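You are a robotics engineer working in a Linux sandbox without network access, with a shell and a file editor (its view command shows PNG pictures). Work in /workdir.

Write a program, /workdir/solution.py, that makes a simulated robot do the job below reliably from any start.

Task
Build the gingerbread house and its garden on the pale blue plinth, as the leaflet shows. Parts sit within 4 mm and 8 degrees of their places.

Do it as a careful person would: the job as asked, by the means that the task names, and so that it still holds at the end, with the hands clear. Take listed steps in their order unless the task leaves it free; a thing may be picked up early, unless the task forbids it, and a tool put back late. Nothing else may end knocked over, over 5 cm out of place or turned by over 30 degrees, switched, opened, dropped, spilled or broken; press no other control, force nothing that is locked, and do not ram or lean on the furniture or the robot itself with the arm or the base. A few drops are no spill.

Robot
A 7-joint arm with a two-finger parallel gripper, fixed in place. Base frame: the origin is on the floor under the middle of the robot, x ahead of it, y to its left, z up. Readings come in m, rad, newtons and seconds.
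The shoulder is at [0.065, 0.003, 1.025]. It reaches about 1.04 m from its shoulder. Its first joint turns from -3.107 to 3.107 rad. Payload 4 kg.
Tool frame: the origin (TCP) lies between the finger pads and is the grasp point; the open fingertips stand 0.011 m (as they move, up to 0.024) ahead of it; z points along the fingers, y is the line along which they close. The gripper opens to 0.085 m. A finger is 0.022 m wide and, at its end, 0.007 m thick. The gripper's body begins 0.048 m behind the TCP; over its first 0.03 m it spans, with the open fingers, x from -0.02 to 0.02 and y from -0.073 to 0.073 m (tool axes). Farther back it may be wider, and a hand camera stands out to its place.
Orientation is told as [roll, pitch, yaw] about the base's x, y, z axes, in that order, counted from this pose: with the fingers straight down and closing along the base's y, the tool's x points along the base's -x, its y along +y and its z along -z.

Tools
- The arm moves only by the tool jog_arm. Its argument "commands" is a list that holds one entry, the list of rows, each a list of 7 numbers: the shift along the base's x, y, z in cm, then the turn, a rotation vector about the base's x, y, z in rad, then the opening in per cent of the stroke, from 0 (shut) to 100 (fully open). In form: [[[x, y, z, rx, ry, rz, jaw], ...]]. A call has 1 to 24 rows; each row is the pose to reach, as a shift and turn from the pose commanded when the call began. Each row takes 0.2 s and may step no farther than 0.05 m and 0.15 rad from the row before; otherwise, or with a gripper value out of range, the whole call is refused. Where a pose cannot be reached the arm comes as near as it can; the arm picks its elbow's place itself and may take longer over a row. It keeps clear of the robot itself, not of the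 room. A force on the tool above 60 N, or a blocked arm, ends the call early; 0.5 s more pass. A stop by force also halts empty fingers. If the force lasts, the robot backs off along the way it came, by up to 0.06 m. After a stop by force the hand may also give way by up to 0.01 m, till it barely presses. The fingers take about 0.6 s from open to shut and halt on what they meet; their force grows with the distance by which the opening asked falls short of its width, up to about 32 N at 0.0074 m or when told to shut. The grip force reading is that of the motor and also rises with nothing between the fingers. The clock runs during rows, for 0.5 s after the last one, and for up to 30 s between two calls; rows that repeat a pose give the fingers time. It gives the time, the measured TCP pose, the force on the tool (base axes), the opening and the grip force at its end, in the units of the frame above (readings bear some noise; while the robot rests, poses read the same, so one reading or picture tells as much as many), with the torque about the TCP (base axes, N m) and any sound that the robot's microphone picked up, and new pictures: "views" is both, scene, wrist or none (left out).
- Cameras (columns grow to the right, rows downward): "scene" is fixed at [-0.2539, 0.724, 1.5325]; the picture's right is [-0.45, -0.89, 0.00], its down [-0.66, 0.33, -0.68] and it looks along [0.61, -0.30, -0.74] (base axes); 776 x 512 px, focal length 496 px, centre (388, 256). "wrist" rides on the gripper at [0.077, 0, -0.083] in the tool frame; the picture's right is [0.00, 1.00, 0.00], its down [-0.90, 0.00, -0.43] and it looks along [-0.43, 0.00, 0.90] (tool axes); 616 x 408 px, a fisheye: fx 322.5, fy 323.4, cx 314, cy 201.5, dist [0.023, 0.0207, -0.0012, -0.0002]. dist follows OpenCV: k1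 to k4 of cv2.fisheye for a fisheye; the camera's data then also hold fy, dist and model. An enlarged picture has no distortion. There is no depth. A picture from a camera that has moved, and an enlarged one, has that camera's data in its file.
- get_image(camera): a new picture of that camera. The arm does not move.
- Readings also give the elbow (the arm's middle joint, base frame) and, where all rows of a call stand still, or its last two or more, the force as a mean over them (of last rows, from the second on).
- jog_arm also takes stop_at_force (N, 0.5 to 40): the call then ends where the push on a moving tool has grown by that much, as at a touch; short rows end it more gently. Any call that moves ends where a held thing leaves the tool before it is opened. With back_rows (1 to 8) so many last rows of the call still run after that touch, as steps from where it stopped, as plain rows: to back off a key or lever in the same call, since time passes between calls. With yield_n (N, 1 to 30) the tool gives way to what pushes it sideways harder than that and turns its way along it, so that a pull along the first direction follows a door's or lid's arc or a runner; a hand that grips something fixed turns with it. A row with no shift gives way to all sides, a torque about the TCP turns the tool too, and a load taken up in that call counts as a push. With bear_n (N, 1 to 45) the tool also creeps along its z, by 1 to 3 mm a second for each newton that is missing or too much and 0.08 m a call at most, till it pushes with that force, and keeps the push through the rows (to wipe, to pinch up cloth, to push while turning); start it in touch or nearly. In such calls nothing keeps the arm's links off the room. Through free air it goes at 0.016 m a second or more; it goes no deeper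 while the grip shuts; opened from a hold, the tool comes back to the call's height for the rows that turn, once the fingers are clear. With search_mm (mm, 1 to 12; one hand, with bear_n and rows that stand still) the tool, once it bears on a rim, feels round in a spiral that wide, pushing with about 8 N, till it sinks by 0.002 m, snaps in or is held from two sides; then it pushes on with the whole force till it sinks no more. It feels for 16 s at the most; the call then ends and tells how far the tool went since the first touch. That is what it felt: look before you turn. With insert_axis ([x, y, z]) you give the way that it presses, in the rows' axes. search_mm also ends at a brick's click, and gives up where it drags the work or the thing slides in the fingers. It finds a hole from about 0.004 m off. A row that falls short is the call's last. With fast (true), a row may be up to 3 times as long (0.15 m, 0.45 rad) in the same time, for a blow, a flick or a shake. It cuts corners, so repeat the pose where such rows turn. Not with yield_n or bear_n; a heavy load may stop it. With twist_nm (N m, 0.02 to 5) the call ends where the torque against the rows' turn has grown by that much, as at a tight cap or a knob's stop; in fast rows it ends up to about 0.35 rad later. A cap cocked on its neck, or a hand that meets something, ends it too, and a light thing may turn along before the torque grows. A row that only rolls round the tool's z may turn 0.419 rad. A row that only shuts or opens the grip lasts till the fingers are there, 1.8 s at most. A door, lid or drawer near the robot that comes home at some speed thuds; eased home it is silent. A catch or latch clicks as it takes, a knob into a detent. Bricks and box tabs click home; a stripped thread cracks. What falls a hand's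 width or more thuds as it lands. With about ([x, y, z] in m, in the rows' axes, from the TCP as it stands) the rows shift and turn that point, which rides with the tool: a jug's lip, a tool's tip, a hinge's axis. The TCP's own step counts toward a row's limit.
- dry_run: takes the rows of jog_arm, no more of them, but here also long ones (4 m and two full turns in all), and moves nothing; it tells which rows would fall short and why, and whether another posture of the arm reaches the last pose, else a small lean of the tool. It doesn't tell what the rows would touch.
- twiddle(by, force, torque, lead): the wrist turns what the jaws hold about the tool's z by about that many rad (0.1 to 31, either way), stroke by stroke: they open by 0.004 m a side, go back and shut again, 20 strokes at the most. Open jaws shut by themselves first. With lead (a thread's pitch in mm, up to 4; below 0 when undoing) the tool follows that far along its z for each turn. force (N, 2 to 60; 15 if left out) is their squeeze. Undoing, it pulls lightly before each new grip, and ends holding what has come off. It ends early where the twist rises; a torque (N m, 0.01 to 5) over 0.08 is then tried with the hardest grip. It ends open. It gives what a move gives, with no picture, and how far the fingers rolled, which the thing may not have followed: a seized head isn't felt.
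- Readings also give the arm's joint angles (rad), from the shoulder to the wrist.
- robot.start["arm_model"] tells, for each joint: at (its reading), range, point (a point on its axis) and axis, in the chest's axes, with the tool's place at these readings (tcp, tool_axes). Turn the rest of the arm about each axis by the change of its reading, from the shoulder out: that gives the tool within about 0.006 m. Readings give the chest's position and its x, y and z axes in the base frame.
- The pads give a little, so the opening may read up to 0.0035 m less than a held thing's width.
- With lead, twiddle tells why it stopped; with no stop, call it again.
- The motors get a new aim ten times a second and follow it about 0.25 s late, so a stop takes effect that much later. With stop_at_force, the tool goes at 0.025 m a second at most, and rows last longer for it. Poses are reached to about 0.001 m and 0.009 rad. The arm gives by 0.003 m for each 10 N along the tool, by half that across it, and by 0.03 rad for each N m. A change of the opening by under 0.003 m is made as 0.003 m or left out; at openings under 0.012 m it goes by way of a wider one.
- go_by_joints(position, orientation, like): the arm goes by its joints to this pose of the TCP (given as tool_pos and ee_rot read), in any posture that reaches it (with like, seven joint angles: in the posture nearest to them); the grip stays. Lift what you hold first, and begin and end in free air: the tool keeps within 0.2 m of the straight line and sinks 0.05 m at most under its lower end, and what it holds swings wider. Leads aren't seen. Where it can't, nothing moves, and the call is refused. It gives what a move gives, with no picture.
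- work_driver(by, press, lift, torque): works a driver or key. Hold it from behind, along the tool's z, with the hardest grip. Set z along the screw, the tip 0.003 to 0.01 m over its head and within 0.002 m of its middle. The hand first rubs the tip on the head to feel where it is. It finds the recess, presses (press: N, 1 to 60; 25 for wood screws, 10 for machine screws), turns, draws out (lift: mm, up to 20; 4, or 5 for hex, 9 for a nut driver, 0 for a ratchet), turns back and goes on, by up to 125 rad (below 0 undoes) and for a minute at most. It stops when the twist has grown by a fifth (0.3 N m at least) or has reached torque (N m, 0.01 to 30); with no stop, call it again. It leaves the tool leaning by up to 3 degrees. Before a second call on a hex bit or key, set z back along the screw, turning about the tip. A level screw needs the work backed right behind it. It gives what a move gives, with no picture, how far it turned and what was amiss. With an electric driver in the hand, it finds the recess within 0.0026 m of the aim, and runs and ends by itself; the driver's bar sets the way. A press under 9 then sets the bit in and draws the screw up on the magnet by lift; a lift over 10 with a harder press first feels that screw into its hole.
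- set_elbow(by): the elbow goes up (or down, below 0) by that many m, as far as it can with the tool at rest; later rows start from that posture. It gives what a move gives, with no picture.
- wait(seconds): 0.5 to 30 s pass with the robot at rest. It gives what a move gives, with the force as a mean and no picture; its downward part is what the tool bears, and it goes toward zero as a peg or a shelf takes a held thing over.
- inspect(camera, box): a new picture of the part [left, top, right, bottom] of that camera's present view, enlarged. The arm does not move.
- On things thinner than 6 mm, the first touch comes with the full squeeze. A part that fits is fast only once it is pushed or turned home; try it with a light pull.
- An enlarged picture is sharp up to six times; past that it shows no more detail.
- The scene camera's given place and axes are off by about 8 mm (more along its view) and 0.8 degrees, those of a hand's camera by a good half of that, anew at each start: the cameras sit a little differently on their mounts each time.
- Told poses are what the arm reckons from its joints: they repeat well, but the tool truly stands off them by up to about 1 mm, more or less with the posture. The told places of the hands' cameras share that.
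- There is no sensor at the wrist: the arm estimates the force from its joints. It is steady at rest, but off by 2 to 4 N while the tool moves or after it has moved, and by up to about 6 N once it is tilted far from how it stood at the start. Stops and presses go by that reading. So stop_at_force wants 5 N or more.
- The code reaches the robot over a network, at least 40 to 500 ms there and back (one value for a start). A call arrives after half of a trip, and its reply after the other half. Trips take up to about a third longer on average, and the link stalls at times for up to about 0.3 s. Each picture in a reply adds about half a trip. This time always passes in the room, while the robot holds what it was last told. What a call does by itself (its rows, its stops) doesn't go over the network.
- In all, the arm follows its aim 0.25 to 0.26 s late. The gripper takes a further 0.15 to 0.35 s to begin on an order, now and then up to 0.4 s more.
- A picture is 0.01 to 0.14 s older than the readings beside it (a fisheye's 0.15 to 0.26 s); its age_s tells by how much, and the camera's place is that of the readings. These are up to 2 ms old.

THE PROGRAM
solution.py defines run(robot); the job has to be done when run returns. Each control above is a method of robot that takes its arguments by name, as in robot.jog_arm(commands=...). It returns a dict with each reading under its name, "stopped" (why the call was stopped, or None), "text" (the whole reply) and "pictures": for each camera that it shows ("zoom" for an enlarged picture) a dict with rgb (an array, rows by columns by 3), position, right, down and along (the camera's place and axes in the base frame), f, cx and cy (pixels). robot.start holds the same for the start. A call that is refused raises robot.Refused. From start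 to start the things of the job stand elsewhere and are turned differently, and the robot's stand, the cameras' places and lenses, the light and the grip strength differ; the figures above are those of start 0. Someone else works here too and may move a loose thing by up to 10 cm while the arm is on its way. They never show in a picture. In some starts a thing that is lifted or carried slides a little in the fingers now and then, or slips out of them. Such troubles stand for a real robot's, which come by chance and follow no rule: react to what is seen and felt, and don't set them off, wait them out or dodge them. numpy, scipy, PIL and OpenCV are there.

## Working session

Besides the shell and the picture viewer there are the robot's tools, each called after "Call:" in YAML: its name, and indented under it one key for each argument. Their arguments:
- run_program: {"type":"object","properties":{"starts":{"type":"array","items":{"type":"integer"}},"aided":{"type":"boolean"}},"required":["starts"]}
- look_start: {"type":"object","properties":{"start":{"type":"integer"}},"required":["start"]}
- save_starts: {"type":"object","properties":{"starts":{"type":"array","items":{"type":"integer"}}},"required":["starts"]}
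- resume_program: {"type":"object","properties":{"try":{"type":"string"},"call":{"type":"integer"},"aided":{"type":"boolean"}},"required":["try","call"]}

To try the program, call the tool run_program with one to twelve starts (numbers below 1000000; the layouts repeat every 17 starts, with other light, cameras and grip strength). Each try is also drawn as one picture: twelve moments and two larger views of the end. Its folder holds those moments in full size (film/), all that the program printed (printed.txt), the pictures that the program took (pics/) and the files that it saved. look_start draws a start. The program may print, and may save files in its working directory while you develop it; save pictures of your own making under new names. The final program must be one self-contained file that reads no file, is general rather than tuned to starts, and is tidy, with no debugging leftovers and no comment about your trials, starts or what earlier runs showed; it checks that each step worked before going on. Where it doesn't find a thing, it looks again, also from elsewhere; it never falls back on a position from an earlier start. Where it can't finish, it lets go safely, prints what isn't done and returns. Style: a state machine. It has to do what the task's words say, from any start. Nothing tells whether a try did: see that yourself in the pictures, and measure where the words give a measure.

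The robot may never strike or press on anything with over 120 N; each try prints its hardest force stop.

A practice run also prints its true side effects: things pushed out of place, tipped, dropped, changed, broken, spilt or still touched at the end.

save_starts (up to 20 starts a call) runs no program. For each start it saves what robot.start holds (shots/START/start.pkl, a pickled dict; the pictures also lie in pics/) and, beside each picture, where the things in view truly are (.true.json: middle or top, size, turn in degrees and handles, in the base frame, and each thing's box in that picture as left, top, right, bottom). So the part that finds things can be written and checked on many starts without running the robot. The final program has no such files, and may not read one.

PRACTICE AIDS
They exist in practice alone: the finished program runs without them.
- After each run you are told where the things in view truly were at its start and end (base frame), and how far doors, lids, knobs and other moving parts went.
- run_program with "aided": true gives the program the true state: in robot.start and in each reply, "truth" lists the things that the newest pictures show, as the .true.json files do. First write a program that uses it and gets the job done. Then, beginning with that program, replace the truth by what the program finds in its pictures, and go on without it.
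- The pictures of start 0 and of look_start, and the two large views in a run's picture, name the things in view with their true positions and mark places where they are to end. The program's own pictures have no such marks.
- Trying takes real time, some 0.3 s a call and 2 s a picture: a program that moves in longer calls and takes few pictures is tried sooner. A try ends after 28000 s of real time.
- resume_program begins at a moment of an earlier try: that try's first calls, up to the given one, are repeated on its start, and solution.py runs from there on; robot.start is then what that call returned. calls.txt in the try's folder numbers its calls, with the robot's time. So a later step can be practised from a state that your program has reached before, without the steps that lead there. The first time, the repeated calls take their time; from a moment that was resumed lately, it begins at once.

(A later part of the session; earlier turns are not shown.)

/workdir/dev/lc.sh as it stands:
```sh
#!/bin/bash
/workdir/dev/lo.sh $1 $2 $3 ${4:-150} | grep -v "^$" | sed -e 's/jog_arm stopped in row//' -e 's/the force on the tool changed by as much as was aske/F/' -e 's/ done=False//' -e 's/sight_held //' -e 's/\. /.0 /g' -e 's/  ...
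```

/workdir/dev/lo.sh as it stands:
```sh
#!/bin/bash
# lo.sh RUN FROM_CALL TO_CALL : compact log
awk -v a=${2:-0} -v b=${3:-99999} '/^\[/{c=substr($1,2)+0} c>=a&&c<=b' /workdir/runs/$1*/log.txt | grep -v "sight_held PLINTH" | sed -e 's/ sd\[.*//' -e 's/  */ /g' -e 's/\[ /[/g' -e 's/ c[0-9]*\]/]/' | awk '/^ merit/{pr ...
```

View /workdir/runs/029_start66/film.png

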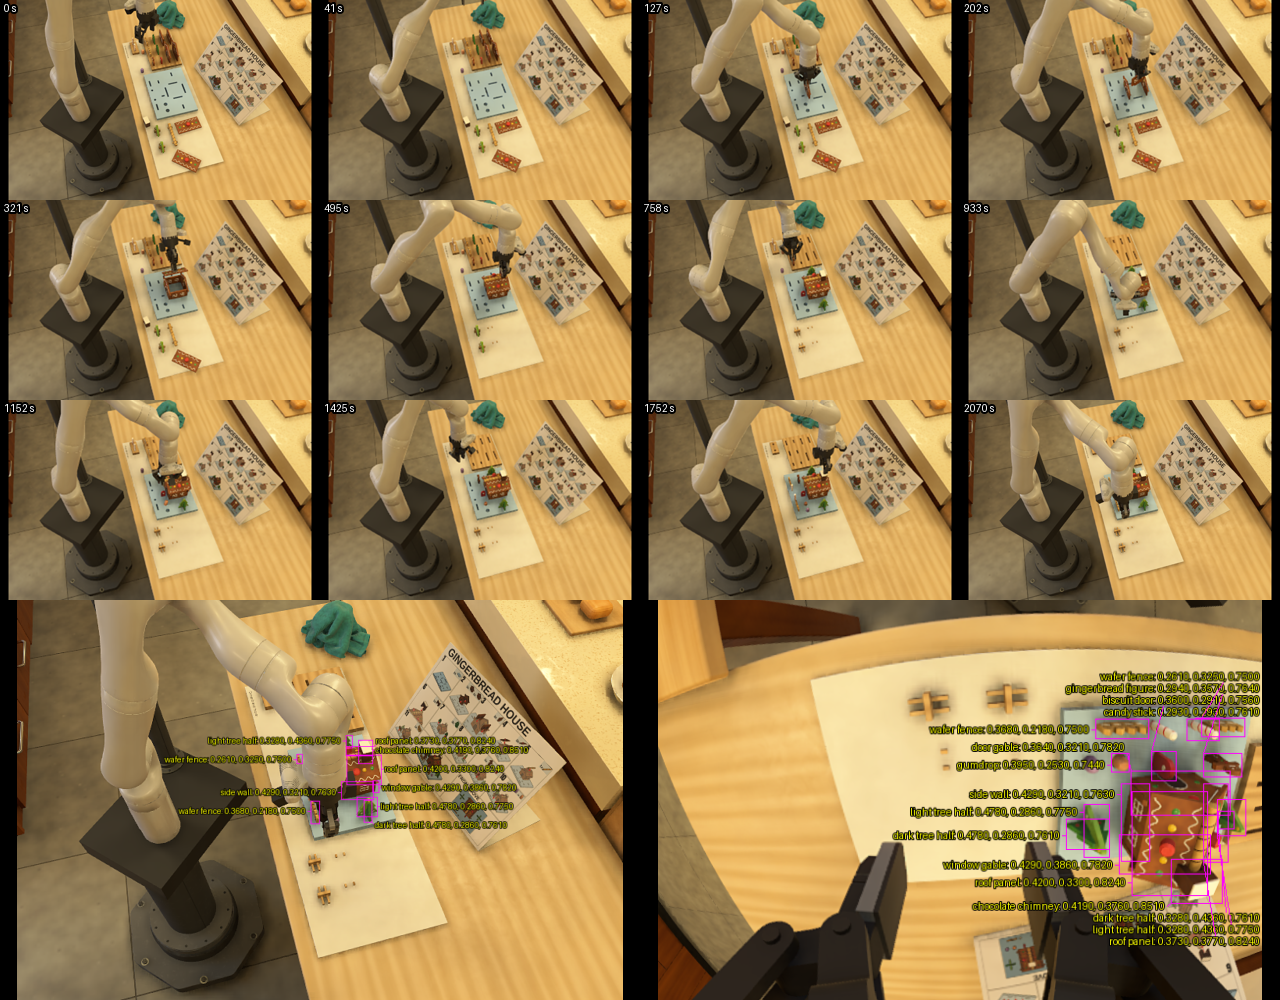

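```bash
cd /workdir; bash dev/lc.sh 029_start66 595 960 150 | cut -c1-150
```

```text
[601] reach orange gumdrop w16.0 g0.1 F[2.0 -1.0 -0.] 
 fit170 sight_part ORANGE_GUMDROP m0.61 d[1.1 0.1 0.2][0.3 0.5 -0.1]
[606] grip w30.8 g0.2 F[0.0 0.0 -0.] plan 2.4 g0.5 pk1.2 z[0.3 -0.2 -0.9] x[0.8 -0.4 0.4] -> z[0.2 0.3 -0.9] x[0.5 0.8 0.4] r2 True
 fit171 sight_part ORANGE_GUMDROP m0.58 d[-0.2 -0.1 0.1][0.4 0.2 -0.0 ]
 ask 16.8 -> 17.6/2.9
[609] lift w17.6 g2.9 F[0.0 1.0 1.] 
[610] carry w17.6 g1.8 F[0.0 -1.0 -1.] 
[613] approach w17.6 g2.5 F[1.0 -1.0 -1.] 
 fit173 ORANGE_GUMDROP m0.47 d[2.5 0.9 -3.0 ][0.3 -3.3 -0.4]
[619] align w17.6 g2.4 F[1.0 1.0 -0.] off[2.1 -0.5 39.1][0.3 -3.4 -0.7]
 fit175 ORANGE_GUMDROP m0.40 d[0.1 -0.1 -0.4][-0.0 -0.4 0.0 ]
[623] insert w17.6 g2.2 F[1.0 1.0 0.] off[0.1 -0.0 16.7][-0.1 -0.5 -0.1]
 fit177 ORANGE_GUMDROP m0.48 d[0.8 0.3 1.4][0.1 -0.6 -0.1]
[629] release w17.6 g2.8 F[0.0 -1.0 1.] off[0.7 0.2 9.3][0.3 -0.2 -0.2]
[631] check w27.2 g0.0 F[1.0 1.0 -1.] off[0.0 0.0 0.][0.0 0.0 0.]
 fit178 confirm ORANGE_GUMDROP m0.38 d[8.7 -1.5 0.9][-0.1 1.1 -0.2]
[634] choose orange gumdrop w27.2 g0.0 F[2.0 1.0 -1.] off[8.7 -1.5 0.9][-0.1 1.1 -0.2]
[634] examine orange gumdrop w27.2 g0.0 F[2.0 1.0 -1.] 
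 fit179 examine ORANGE_GUMDROP m0.45 d[-1.7 1.5 8.0 ][3.5 1.2 -0.1]
 at_rest orange gumdrop m0.50 [-46.0 -76.0 11.] up[-0.0 -0.1 1.0 ] x[-0.7 0.7 -0.0 ]
 seated orange gumdrop m0.19 [-43.0 -72.0 3.] up[0.0 -0.0 1.] x[1.0 0.0 0.]
[641] reach orange gumdrop w27.6 g0.1 F[2.0 0.0 -2.] 
 fit180 sight_part ORANGE_GUMDROP m0.34 d[-1.5 1.0 -0.0 ][-0.0 -0.2 0.0 ]
[647] grip w31.2 g0.0 F[-0.0 0.0 -0.] plan 1.4 g0.2 pk0.5 z[0.2 0.2 -1.0 ] x[-0.5 -0.8 -0.3] -> z[0.1 0.1 -1.0 ] x[-0.7 -0.7 -0.2] r2 True
 fit181 sight_part ORANGE_GUMDROP m0.21 d[-0.7 0.2 -0.2][-0.0 -0.2 0.0 ]
 ask 16.8 -> 17.6/3.9
[650] lift w17.6 g3.9 F[1.0 -0.0 0.] 
[651] carry w17.6 g2.8 F[1.0 -0.0 -0.] 
[655] approach w17.6 g3.1 F[0.0 1.0 0.] 
 fit183 ORANGE_GUMDROP m0.19 d[6.5 0.7 0.8][0.2 -17.0 0.2]
[661] align w17.6 g2.9 F[2.0 0.0 0.] off[5.5 0.7 42.5][0.2 -17.1 0.3]
 fit185 ORANGE_GUMDROP m0.28 d[0.3 -0.2 -0.6][0.0 -0.2 -0.1]
[665] insert w17.6 g2.9 F[2.0 0.0 0.] off[0.2 -0.3 16.3][0.0 -0.3 -0.1]
 fit187 ORANGE_GUMDROP m0.32 d[-0.3 -0.2 1.2][0.0 1.1 -0.1]
[671] withdraw w17.6 g3.9 F[1.0 1.0 3.] off[-1.0 -0.2 13.1][-0.2 0.9 -0.1]
[672] align w17.6 g3.4 F[1.0 1.0 0.] off[-1.0 -0.2 13.1][-0.2 0.9 -0.1]
 fit189 ORANGE_GUMDROP m0.31 d[0.8 -0.5 1.1][-0.0 -0.6 -0.2]
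[676] insert w17.6 g3.3 F[2.0 1.0 1.] off[0.1 0.2 18.2][-0.1 -0.7 -0.2]
 fit191 ORANGE_GUMDROP m0.30 d[0.4 -0.4 1.5][-0.1 0.3 -0.1]
[682] release w17.6 g3.1 F[2.0 0.0 2.] off[-0.3 0.5 12.6][0.0 0.8 -0.1]
[684] check w27.2 g0.0 F[0.0 1.0 -1.] off[0.0 0.0 0.][0.0 0.0 0.]
 fit192 confirm ORANGE_GUMDROP m0.39 d[-1.5 2.2 -0.6][-2.3 -1.8 0.1]
[687] choose orange gumdrop w27.2 g0.1 F[-0.0 1.0 -2.] off[-1.5 2.2 -0.6][-2.3 -1.8 0.1]
[687] examine orange gumdrop w27.2 g0.1 F[-0.0 1.0 -2.] 
 fit193 examine ORANGE_GUMDROP m0.31 d[-2.3 -1.0 6.3][1.2 -1.5 0.2]
 at_rest orange gumdrop m0.35 [-49.0 -72.0 10.] up[0.0 -0.1 1.0 ] x[-0.7 0.7 0.0 ]
 seated orange gumdrop m0.31 [-43.0 -72.0 2.] up[0.0 0.0 1.] x[1.0 -0.0 0.]
[695] reach orange gumdrop w27.2 g0.0 F[1.0 0.0 0.] 
 fit194 sight_part ORANGE_GUMDROP m0.22 d[1.6 -0.3 -0.2][0.1 0.1 -0.1]
[700] grip w31.2 g0.2 F[1.0 1.0 0.] plan 3.2 g0.5 pk1.0 z[0.1 0.4 -0.9] x[-0.2 -0.9 -0.5] -> z[0.1 0.4 -0.9] x[-0.2 -0.9 -0.4] r2 True
 fit195 sight_part ORANGE_GUMDROP m0.20 d[0.2 -0.2 -0.0 ][0.0 -0.0 -0.]
 STOPPED  3: the held thing left the tool; the commanded pose is [0.3973, 0.2359, 0.7746] [1.4, 2.1, 1.8] 0.0172 0.4
 ask 16.6 -> 16.8/0.9
 ask 16.6 -> 16.8/0.3
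 ask 16.5 -> 16.8/0.4
[712] let_go w16.8 g0.0 F[0.0 1.0 1.] 
[714] choose orange gumdrop w30.8 g0.0 F[-0.0 0.0 -0.] off[4.6 -6.7 8.3][-0.0 4.8 1.4]
[714] examine orange gumdrop w30.8 g0.0 F[-0.0 0.0 -0.] 
 fit196 examine ORANGE_GUMDROP m0.51 d[-2.7 3.5 0.7][10.4 1.5 -21.4]
 at_rest orange gumdrop m0.47 [-49.0 -72.0 12.] up[0.0 0.0 1.] x[0.7 -0.7 0.0 ]
 seated orange gumdrop m0.18 [-43.0 -70.0 -0.] up[0.0 0.0 1.] x[1.0 0.0 0.]
[724] reach orange gumdrop w30.8 g0.0 F[2.0 0.0 1.] 
 fit197 sight_part ORANGE_GUMDROP m0.50 d[0.4 -0.9 0.0 ][-0.1 0.0 0.0 ]
[731] grip w30.8 g0.0 F[1.0 -1.0 -1.] plan 3.2 g0.2 pk1.3 z[0.0 -0.1 -1.0 ] x[-0.9 -0.4 0.0 ] -> z[0.2 0.1 -1.0 ] x[0.9 0.3 0.2] r2 True
 fit198 sight_part ORANGE_GUMDROP m0.16 d[0.4 -0.5 0.0 ][0.1 0.0 -0.0 ]
 ask 16.8 -> 16.8/0.4
 ask 16.6 -> 16.8/0.5
 ask 16.4 -> 16.8/1.7
[742] lift w16.8 g1.7 F[1.0 -1.0 -1.] 
[743] carry w16.8 g2.6 F[1.0 -2.0 0.] 
[748] approach w16.8 g1.7 F[2.0 -2.0 -1.] 
 fit200 ORANGE_GUMDROP m0.40 d[-8.2 -0.7 0.2][0.4 23.1 -0.8]
[754] align w16.8 g1.8 F[-1.0 -1.0 0.] off[-8.0 -0.1 42.0 ][0.4 23.1 -0.9]
 fit202 ORANGE_GUMDROP m0.28 d[0.9 -0.4 -2.2][0.1 -0.2 -0.0 ]
[758] insert w16.8 g2.0 F[-1.0 -1.0 0.] off[1.0 -0.0 15.3][0.1 -0.2 0.1]
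 fit204 ORANGE_GUMDROP m0.38 d[-0.2 -0.5 -0.2][0.0 0.1 -0.2]
[764] release w16.8 g2.2 F[-1.0 -0.0 3.] off[-0.5 0.4 9.7][0.0 0.1 -0.1]
[766] check w27.6 g0.0 F[-0.0 0.0 1.] off[0.0 0.0 0.][0.0 0.0 0.]
 fit205 confirm ORANGE_GUMDROP m0.26 d[-4.2 -4.3 9.3][-1.4 -1.7 -0.1]
[769] choose orange gumdrop w27.6 g0.1 F[-0.0 0.0 1.] off[-4.2 -4.3 9.3][-1.4 -1.7 -0.1]
[769] examine orange gumdrop w27.6 g0.1 F[-0.0 0.0 1.] 
 fit206 examine ORANGE_GUMDROP m0.47 d[1.9 -0.8 1.2][1.2 0.1 0.2]
 at_rest orange gumdrop m0.46 [-43.0 -76.0 12.] up[0.0 -0.0 1.] x[-0.0 1.0 0.]
 seated orange gumdrop m0.40 [-44.0 -74.0 7.] up[0.0 0.0 1.] x[1.0 0.0 0.]
[779] reach orange gumdrop w27.6 g0.1 F[0.0 0.0 -2.] 
 fit207 sight_part ORANGE_GUMDROP m0.34 d[-2.3 1.1 -0.3][0.1 -0.2 0.1]
[785] grip w31.6 g0.0 F[1.0 -2.0 -2.] plan 3.9 g0.2 pk1.2 z[0.2 0.0 -1.0 ] x[-1.0 -0.0 -0.2] -> z[0.2 0.1 -1.0 ] x[-0.9 -0.3 -0.2] r2 True
 fit208 sight_part ORANGE_GUMDROP m0.19 d[-0.7 -0.3 -0.2][0.0 -0.1 -0.0 ]
 ask 16.8 -> 17.6/2.3
[788] lift w17.6 g2.3 F[0.0 -1.0 -1.] 
[789] carry w17.6 g2.7 F[2.0 -0.0 -1.] 
[793] approach w17.6 g2.7 F[1.0 0.0 -2.] 
 fit210 ORANGE_GUMDROP m0.20 d[0.1 -0.0 -0.1][0.1 -0.3 0.0 ]
[799] align w17.6 g2.8 F[2.0 -0.0 -1.] off[-0.2 -0.8 41.5][0.0 -0.1 -0.1]
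 fit212 ORANGE_GUMDROP m0.18 d[0.1 -0.3 0.1][0.1 -0.3 -0.0 ]
[803] insert w17.6 g2.5 F[2.0 -0.0 -0.] off[-0.8 0.1 17.1][-0.0 -0.2 -0.2]
 STOPPED  6: F [0.3916, 0.2507, 0.7784] [-0.2, -0.6, 0.5] 0.018 3.9
 fit214 ORANGE_GUMDROP m0.17 d[0.1 -0.6 1.1][0.0 -0.1 -0.1]
[809] withdraw w18.0 g4.1 F[-1.0 -1.0 1.] off[-0.3 0.2 13.0 ][0.1 0.1 -0.2]
[810] align w18.0 g3.9 F[1.0 1.0 0.] off[-0.3 0.2 13.0 ][0.1 0.1 -0.2]
 fit216 ORANGE_GUMDROP m0.17 d[0.2 -0.3 0.4][-0.0 -0.4 -0.0 ]
[814] insert w18.0 g3.3 F[1.0 1.0 0.] off[0.3 -0.4 17.2][-0.1 -0.2 -0.1]
 fit218 ORANGE_GUMDROP m0.26 d[0.3 -0.2 1.9][0.0 -0.4 -0.0 ]
[820] withdraw w18.0 g3.4 F[-2.0 -0.0 4.] off[0.6 0.9 10.9][0.2 -0.3 0.0 ]
 STOPPED  1: the held thing left the tool; the commanded pose is [0.393, 0.2507, 0.7747] [0.4, 0.3, 0.0] 0.0168 1.2
[821] recover w16.8 g1.2 F[0.0 0.0 0.] 
 fit220 ORANGE_GUMDROP m0.31 d[0.2 0.4 0.4][-0.1 -0.5 0.0 ]
[827] carry w16.8 g1.3 F[0.0 -1.0 -0.] 
[831] approach w16.8 g0.9 F[0.0 -1.0 -1.] 
 fit222 ORANGE_GUMDROP m0.30 d[10.1 1.1 1.8][0.2 -24.6 0.4]
[837] align w16.8 g1.2 F[0.0 -0.0 1.] off[9.3 1.3 42.5][0.4 -24.0 0.3]
 fit224 ORANGE_GUMDROP m0.29 d[-0.6 0.4 -0.8][0.2 0.8 0.1]
[841] insert w16.8 g0.9 F[1.0 -0.0 1.] off[-0.9 0.1 16.4][0.5 1.1 0.2]
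 fit226 ORANGE_GUMDROP m0.42 d[-0.4 0.7 4.4][0.2 -6.5 0.3]
[847] lost w16.8 g0.4 F[2.0 -0.0 -0.] 
[849] search orange gumdrop w26.8 g0.2 F[3.0 -0.0 -2.] 
 at_rest orange gumdrop m0.41 [-40.0 -68.0 9.] up[-1.0 0.0 0.] x[-0.0 -0.0 -1.]
 at_rest orange gumdrop m0.60 [107.0 12.0 -8.] up[-1.0 0.0 -0.] x[0.0 0.0 -1.]
 at_rest orange gumdrop m0.63 [110.0 43.0 -8.] up[-1.0 -0.0 0.] x[0.0 0.0 -1.]
 at_rest orange gumdrop m0.67 [102.0 -25.0 -8.] up[-1.0 0.0 -0.] x[0.0 0.0 -1.]
 at_rest orange gumdrop m0.63 [-13.0 -42.0 15.] up[0.0 -0.0 1.] x[0.3 1.0 0.0 ]
 locate orange gumdrop m0.67 [102.0 -25.0 -8.] up[-1.0 0.0 -0.] x[0.0 0.0 -1.]
 seated orange gumdrop m0.41 [-41.0 -70.0 -1.] up[-0.0 -0.0 1.] x[1.0 -0.0 -0.]
[862] examine orange gumdrop w26.8 g0.1 F[2.0 0.0 -1.] 
 fit227 examine ORANGE_GUMDROP m0.00 d[0.0 0.0 0.][0.0 0.0 0.]
 at_rest orange gumdrop m0.00 
 seated orange gumdrop m0.00 
[862] search orange gumdrop w26.8 g0.1 F[2.0 0.0 -1.] 
 at_rest orange gumdrop m0.21 [-39.0 -65.0 9.] up[-1.0 -0.0 -0.] x[-0.0 0.0 -1.]
 at_rest orange gumdrop m0.10 [229.0 125.0 -8.] up[-0.0 0.0 1.] x[-0.3 1.0 -0.0 ]
 at_rest orange gumdrop m0.09 [261.0 -27.0 -8.] up[-0.0 0.0 1.] x[0.7 0.7 -0.0 ]
 at_rest orange gumdrop m0.03 [261.0 0.0 -14.] up[-1.0 -0.0 -0.] x[-0.0 0.0 -1.]
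 at_rest orange gumdrop m0.02 [217.0 102.0 -8.] up[0.0 -0.0 1.] x[-1.0 0.3 0.0 ]
 locate orange gumdrop m0.21 [-39.0 -65.0 9.] up[-1.0 -0.0 -0.] x[-0.0 0.0 -1.]
 seated orange gumdrop m0.40 [-39.0 -71.0 -0.] up[-0.0 -0.0 1.] x[1.0 0.0 -0.]
[874] examine orange gumdrop w26.8 g0.1 F[1.0 -0.0 -2.] 
 fit228 examine ORANGE_GUMDROP m0.24 d[-1.3 2.6 -0.7][-1.7 -0.8 -0.4]
 at_rest orange gumdrop m0.30 [-40.0 -66.0 10.] up[-1.0 -0.0 0.] x[0.0 0.0 -1.]
 seated orange gumdrop m0.24 [-41.0 -67.0 -0.] up[-0.0 -0.0 1.] x[1.0 -0.0 -0.]
[880] reach orange gumdrop w26.8 g0.1 F[2.0 0.0 -0.] 
 fit229 sight_part ORANGE_GUMDROP m0.39 d[-0.1 -0.1 1.0 ][0.8 -0.2 -0.0 ]
[886] grip w30.8 g0.1 F[2.0 -0.0 -2.] plan 4.8 g3.0 pk1.7 z[0.0 0.0 -1.] x[-0.8 -0.6 -0.0 ] -> z[0.0 -0.0 -1.] x[0.7 0.7 0.0 ] r2 False
 fit230 sight_part ORANGE_GUMDROP m0.25 d[-0.1 -1.2 0.1][-0.2 0.0 -0.0 ]
 ask 16.8 -> 16.8/0.4
 ask 16.4 -> 16.4/1.6
[897] lift w16.4 g1.6 F[2.0 -0.0 -1.] 
[898] carry w16.4 g1.5 F[3.0 1.0 -0.] 
[902] approach w16.4 g2.1 F[2.0 0.0 -2.] 
 fit231 ORANGE_GUMDROP m0.39 d[-0.6 -0.3 0.1][-0.3 0.1 -0.1]
[907] align w16.4 g1.6 F[2.0 0.0 -0.] off[-37.4 -0.1 -0.1][-0.4 0.2 -0.1]
 fit232 ORANGE_GUMDROP m0.36 d[-0.1 -0.1 -0.1][-0.1 0.3 -0.0 ]
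[910] insert w16.4 g1.7 F[2.0 -0.0 -0.] off[-11.6 0.4 -1.1][0.2 0.3 0.1]
 fit233 ORANGE_GUMDROP m0.41 d[-8.0 1.2 3.5][-1.1 -8.2 -0.1]
[915] withdraw w16.4 g0.9 F[2.0 0.0 0.] off[-8.1 0.7 3.2][-0.8 -8.2 0.1]
[916] align w16.4 g0.6 F[2.0 0.0 -2.] off[-8.1 0.7 3.2][-0.8 -8.2 0.1]
 fit234 ORANGE_GUMDROP m0.56 d[0.4 0.1 -0.1][-0.1 -0.2 -0.0 ]
[920] align w16.4 g1.5 F[1.0 -1.0 0.] off[-11.2 0.1 3.4][-0.8 -8.4 0.0 ]
 fit235 ORANGE_GUMDROP m0.55 d[1.0 0.2 -0.1][-0.1 -0.5 -0.1]
[923] insert w16.4 g1.3 F[1.0 -1.0 0.] off[-11.5 0.2 -0.1][-0.2 -0.3 0.1]
 fit236 ORANGE_GUMDROP m0.58 d[-2.5 0.2 0.2][-0.1 -1.0 -0.1]
[928] release w16.4 g0.6 F[1.0 1.0 0.] off[-8.1 -0.8 -0.7][-0.3 -0.8 0.1]
[930] choose orange gumdrop w27.2 g0.0 F[2.0 -0.0 -2.] off[0.0 0.0 0.][0.0 0.0 0.]
[930] examine orange gumdrop w27.2 g0.0 F[2.0 -0.0 -2.] 
 fit237 examine ORANGE_GUMDROP m0.63 d[-3.6 -8.7 4.3][3.6 3.2 3.7]
[938] reach orange gumdrop w27.2 g0.0 F[2.0 -1.0 -2.] 
 fit238 sight_part ORANGE_GUMDROP m0.59 d[0.0 -0.5 -0.6][-0.7 -0.3 -0.0 ]
[942] grip w31.2 g0.1 F[1.0 -0.0 -1.] plan 5.5 g2.6 pk1.6 z[0.5 0.5 -0.7] x[-0.5 -0.5 -0.7] -> z[-0.4 -0.6 -0.7] x[-0.3 -0.6 0.7] r2 False
 fit239 sight_part ORANGE_GUMDROP m0.38 d[1.1 -0.4 0.3][-0.6 -1.3 -0.0 ]
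 ask 16.8 -> 17.6/1.3
 ask 16.6 -> 17.6/2.6
[947] lift w17.6 g2.6 F[1.0 0.0 -2.] 
[948] carry w17.6 g2.7 F[-0.0 0.0 -2.] 
[950] approach w17.6 g3.0 F[3.0 1.0 -1.] 
 fit240 ORANGE_GUMDROP m0.55 d[-0.9 1.1 -2.0 ][0.4 0.3 0.9]
[955] align w17.6 g2.8 F[2.0 2.0 0.] off[-0.9 0.6 35.1][0.2 0.5 0.9]
 fit241 ORANGE_GUMDROP m0.51 d[-0.8 0.7 -1.9][0.2 0.5 0.5]
[958] insert w17.6 g2.5 F[2.0 2.0 0.] off[0.1 -0.8 12.1][-0.3 0.1 -0.4]
 fit242 ORANGE_GUMDROP m0.52 d[-0.7 1.0 -2.5][0.2 0.2 0.8]
```

```bash
cd /workdir; cat dev/rl.py; cat dev/z_dev.py
```

```text
from ld import *
import _all
class Run:
    def __init__(s,name):
        s.dir=glob.glob(f'/workdir/runs/{name}*')[0];s.L=pickle.load(open(s.dir+'/log.pkl','rb'))
        s.files=[f for f in sorted(glob.glob(s.dir+'/pics/*.png'),key=lambda f:int(os.path.basename(f).split('_')[0])) if not os.path.basename(f).startswith('000_')]
        s.kit=s.L['snaps'][-1]['kit'] if s.L['snaps'] else None;s.fits=s.L['fits']
    def rgb(s,i):
        d=s.L['views'][i]
        for k in sorted(range(len(s.files)),key=lambda k:abs(k-(d['n']-1)))[:6]:
            im=cv2.imread(s.files[k])[:,:,::-1].copy()
            if int(im.sum())==d['sum']: return im
        raise KeyError(i)
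    def view(s,i,pose=None,white=None,tool=None):
        d=s.L['views'][i];v=View.__new__(View);v.rgb=s.rgb(i);v.pose=d['pose'] if pose is None else pose
        v.focal,v.centre,v.fisheye=d['focal'],d['centre'],d['fisheye'];v.size=np.array(v.rgb.shape[1::-1]);v.white=d['white'] if white is None else white
        v.shade=d.get("shade",0);v.camera=d['camera'];v.blockers=[Body(hand(round(d['width']),v.camera=='scene'),d['tool'] if tool is None else tool)]
        if v.camera=='scene':
            a=Arm.__new__(Arm);a.shoulder=d['shoulder'];a.elbow=d['elbow'];a.pose=d['tool'];v.blockers+=a.links()
        return v
    def fit(s,k):
        f=s.fits[k];sh=lambda n:eval(n,vars(_all))
        return Body(sh(f['shape']),f['pose']),[s.view(*v) for v in f['views']],f['prior'],[Body(sh(n),p) for n,p in f['others']],f['pivot'],Fit(*f['result'][:2])
def show(d): return f"{(d[:3]/MM).round(1)}{(d[3:]/DEG).round(1)}"
def label(im,t): cv2.putText(im,t,(4,16),0,.5,(0,0,0),3);cv2.putText(im,t,(4,16),0,.5,(255,255,255),1);return im
def rect(v,plane,x0,x1,y0,y1,s=6,grid=10,outl=()):
    xs=np.arange(x0*s,x1*s)/s*MM;ys=np.arange(y1*s,y0*s,-1)/s*MM
    im=v.flattened(v.rgb,plane,xs,ys)[0].copy()
    for x in range(-200,200,grid):
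        for y in range(-200,200,grid): cv2.drawMarker(im,(int((x-x0)*s),int((y1-y)*s)),(255,255,255) if x and y else (0,255,255),cv2.MARKER_CROSS,5)
    for o in outl: cv2.polylines(im,[((np.array(o)-[x0,y1])*[s,-s]*16).astype(np.int32)],True,(0,255,255),1,cv2.LINE_AA,4)
    return im
if __name__=='__main__':
    R=Run(sys.argv[1]);ims=[];o=dict(a.split('=') for a in sys.argv[2:] if '=' in a)
    for k in [int(a) for a in sys.argv[2:] if '=' not in a]:
        b,V,prior,O,pv,r=R.fit(k)
        for v in V:
            im=v.rgb.copy()
            if o.get('p'): im=draw(v,[b],im,(255,0,255),O)
            if not o.get('raw'): im=draw(v,[Body(b.shape,r.pose)],im,(0,255,255),O)
            if o.get('h'): im=draw(v,v.blockers[:1],im,(255,255,0)) 
            sc=int(o.get('s',440))/max(im.shape[:2]);ims.append(label(cv2.resize(im,None,fx=sc,fy=sc,interpolation=cv2.INTER_AREA),f'{k} {R.fits[k]["who"]} q{r.quality:.2f}'))
    save('m.png',ims,int(o.get('c',4 if len(ims)>6 else 3 if len(ims)!=4 else 2)))


# ==== DEV
import pickle, time, sys, traceback
LOG = {'fits': [], 'views': [], 'snaps': [], 'truth': []}
_txt = open('log.txt', 'w')
np.set_printoptions(suppress=True, linewidth=200)
NAMES = {id(v): k for k, v in list(globals().items()) if isinstance(v, Shape)}
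NAMES.update({id(v): f'FIXTURES[{k}]' for k, v in enumerate(FIXTURES)})
CUR = {'state': '', 'calls': 0, 'time': 0, 'pics': 0, 'b': None}
def say(*a): print(*a, file=_txt, flush=True)
class Spy:
    def __init__(self, robot): self._r = robot; self.start = robot.start; self.Refused = robot.Refused
    def __getattr__(self, name):
        def call(**k):
            CUR['calls'] += 1
            try: r = getattr(self._r, name)(**k)
            except self._r.Refused as e:
                say('   REFUSED', name, str(e)[:200]); raise
            CUR['time'] = r.get('time_s', CUR['time']); CUR['pics'] += len(r.get('pictures') or {})
            if r.get('stopped'): say('   STOPPED', name, r['stopped'][:70], r.get('tool_pos'), r.get('contact_force'), r.get('gripper_width'), r.get('grip_force'))
            if r.get('sound') or 'sound' in r.get('text', '').lower(): say('   SOUND', r.get('sound'), r['text'][-200:].replace('\n', ' '))
            if r.get('truth'): LOG['truth'].append((CUR['calls'], r['truth']))
            return r
        return call
_view0 = Cameras._view
def _view1(self, camera, picture):
    v = _view0(self, camera, picture); v.index = len(LOG['views'])
    LOG['views'].append(dict(n=CUR['pics'], call=CUR['calls'], camera=camera, pose=v.pose, focal=v.focal, centre=v.centre, fisheye=v.fisheye, white=v.white,
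        tool=self.arm.pose, width=self.arm.width, elbow=self.arm.elbow, shoulder=self.arm.shoulder, state=CUR['state'], sum=int(v.rgb.sum())))
    return v
Cameras._view = _view1
def _note(who, body, views, others, pivot, prior, pose, text, **more):
    b = CUR['b']; d = motion_of(inverse(body.pose) @ pose)
    LOG['fits'].append(dict(who=who, state=CUR['state'], part=b.part and b.part.name, shape=NAMES[id(body.shape)], pose=body.pose, prior=prior, pivot=pivot,
        views=[(v.index, v.pose, v.white, v.blockers[0].pose) for v in views], others=[(NAMES[id(o.shape)], o.pose) for o in others], **more))
    say(f"   fit{len(LOG['fits'])-1} {who} {NAMES[id(body.shape)]} {text} d{(d[:3]/MM).round(1)}{(d[3:]/DEG).round(1)}")
_fit0 = fit
def fit(body, views, prior, others=(), pivot=None):
    r = _fit0(body, views, prior, others, pivot)
    who = sys._getframe(1).f_code.co_name
    if who in ('calibrate', 'register_scene', 'sight_plinth'): _note(who.replace('plinth', 'held'), body, views, others, pivot, prior, r.pose, f'q{r.quality:.2f}', result=tuple(r))
    return r
_track0 = track
def track(body, views, others, pivot, usual, possible, limit=math.inf):
    r = _track0(body, views, others, pivot, usual, possible, limit)
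    _note(sys._getframe(2).f_code.co_name, body, views, others, pivot, usual, r.pose, f'm{r.merit:.2f}', result=(r.pose, r.merit, 0, usual), possible=possible, shade=views[0].shade if views else 0)
    return r
def _tell(name):
    f = getattr(Bench, name)
    def g(self, part, *a, **k):
        r = f(self, part, *a, **k)
        if sys._getframe(1).f_code.co_name != '<genexpr>':
            K = None if r.pose is None else inverse(self.kit) @ r.pose
            say(f'   {name} {part.name} m{r.merit:.2f}', '' if K is None else f'{(placed(K, part.shape.middle)/MM).round()} up{K[2,:3].round(1)} x{K[:3,0].round(1)}')
        return r
    setattr(Bench, name, g)
for _n in ('locate', 'seated', 'at_rest'): _tell(_n)
_grip0 = Arm.grip
def _grip1(self, o):
    _grip0(self, o)
    if CUR['state'] == 'grip' and self.squeeze > .25: say(f'   ask {o:.1f} -> {self.width:.1f}/{self.squeeze:.1f}')
Arm.grip = _grip1
_follow0 = Arm.follow
def _follow1(self, poses, *a, **k):
    ok = _follow0(self, poses, *a, **k)
    if not ok: say('   SHORT', (motion_of(inverse(poses[-1]) @ self.pose)).round(3), self.joints.round(2), self.joints_for(self.pose).round(2))
    return ok
Arm.follow = _follow1
def _snap(b):
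    return dict(calls=CUR['calls'], kit=b.kit, errors=dict(b.cameras.errors), whites=dict(b.cameras.whites), parts=[(p.pose, p.done) for p in b.bench.parts],
                opening=b.arm.opening, aim=b.arm.aim, arrivals=b.arm.arrivals)
def _wrap(name):
    f = getattr(Builder, name)
    @functools.wraps(f)
    def g(self, *a, **k):
        CUR['state'] = name; p = self.part
        if name == 'choose':
            LOG['snaps'].append(_snap(self)); pickle.dump(LOG, open('log.pkl', 'wb'))
            q = next((q for q in self.bench.parts if not q.done), None)
            if SKIP and q and self.attempts[q.name] >= 2: q.done = True; print('SKIPPED', q.name); say('SKIPPED', q.name)
            if sum(q.done for q in self.bench.parts) >= STOP_AFTER: return self.finish
        s = ''
        if p is not None and p.pose is not None and self.plan is not None and name in ('align', 'insert', 'withdraw', 'release', 'check', 'choose'):
            d = motion_of(inverse(self.plan.place.goal) @ p.pose); s = f'off{(d[:3]/MM).round(1)}{(d[3:]/DEG).round(1)} done={p.done}'
        if name == 'grip' and self.plan:
            P = self.plan; K = inverse(self.kit) @ P.pick.pose @ P.grasp.pose; T = inverse(self.kit) @ P.place.goal @ P.grasp.pose
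            s = f'plan {P.cost:.1f} g{P.grasp.cost:.1f} pk{P.pick.cost:.1f} z{K[:3,2].round(1)} x{K[:3,0].round(1)} -> z{T[:3,2].round(1)} x{T[:3,0].round(1)} r{len(P.place.route)} {P.final}'
        say(f"[{CUR['calls']} t{CUR['time']:.0f} c{time.process_time():.0f}] {name} {p.name if p and name in ('reach','examine','search','choose') else ''} w{self.arm.width:.1f} g{self.arm.squeeze:.1f} F{self.arm.force.round(0)} {s}")
        return f(self, *a, **k)
    setattr(Builder, name, g)
STOP_AFTER = 99
SKIP = False
RESUME = None
def run(robot):
    for n in STATES:
        if hasattr(Builder, n): _wrap(n)
    if RESUME:
        S = pickle.loads(bytes.fromhex(RESUME)); now = robot.start; spy = Spy(robot); spy.start = S['start']; CUR['calls'] = S['calls']
        b = CUR['b'] = Builder(spy); b.arm._read({**now, 'stopped': None})
        b.kit = S['kit']; b.cameras.errors, b.cameras.whites = S['errors'], S['whites']; b.arm.opening, b.arm.aim, b.arm.arrivals = S['opening'], S['aim'], S['arrivals']
        b.bench = Bench(b.kit); b.planner = Planner(b.arm, b.cameras, b.bench)
        for p, (pose, done) in zip(b.bench.parts, S['parts']): p.pose, p.done = pose, done
        b.find_kit = b.choose
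    else:
        b = CUR['b'] = Builder(Spy(robot))
    LOG['start'] = {k: v for k, v in b.robot.start.items() if k not in ('pictures', 'truth', 'text')}
    LOG['start']['pictures'] = {k: {**v, 'rgb': np.zeros(np.shape(v['rgb']), np.uint8)[:, :, :0]} for k, v in b.robot.start['pictures'].items()}
    try: b.run()
    except Exception: traceback.print_exc(); say(traceback.format_exc())
    finally:
        if b.bench: LOG['snaps'].append(_snap(b))
        pickle.dump(LOG, open('log.pkl', 'wb'))
STATES = 'find_kit calibrate survey choose search examine reach grip lift carry approach align insert withdraw release check let_go lost recover review finish set_aside check_plinth'.split()
```

```bash
cd /workdir/dev; python rl.py 029_start66 170 171 173 175 177 178 179 p=1 c=4 s=400; cp ../pics/m.png ../pics/m1.png; python rl.py 029_start66 170 171 173 175 177 178 179 raw=1 c=4 s=400
```

```text
(no output)
```

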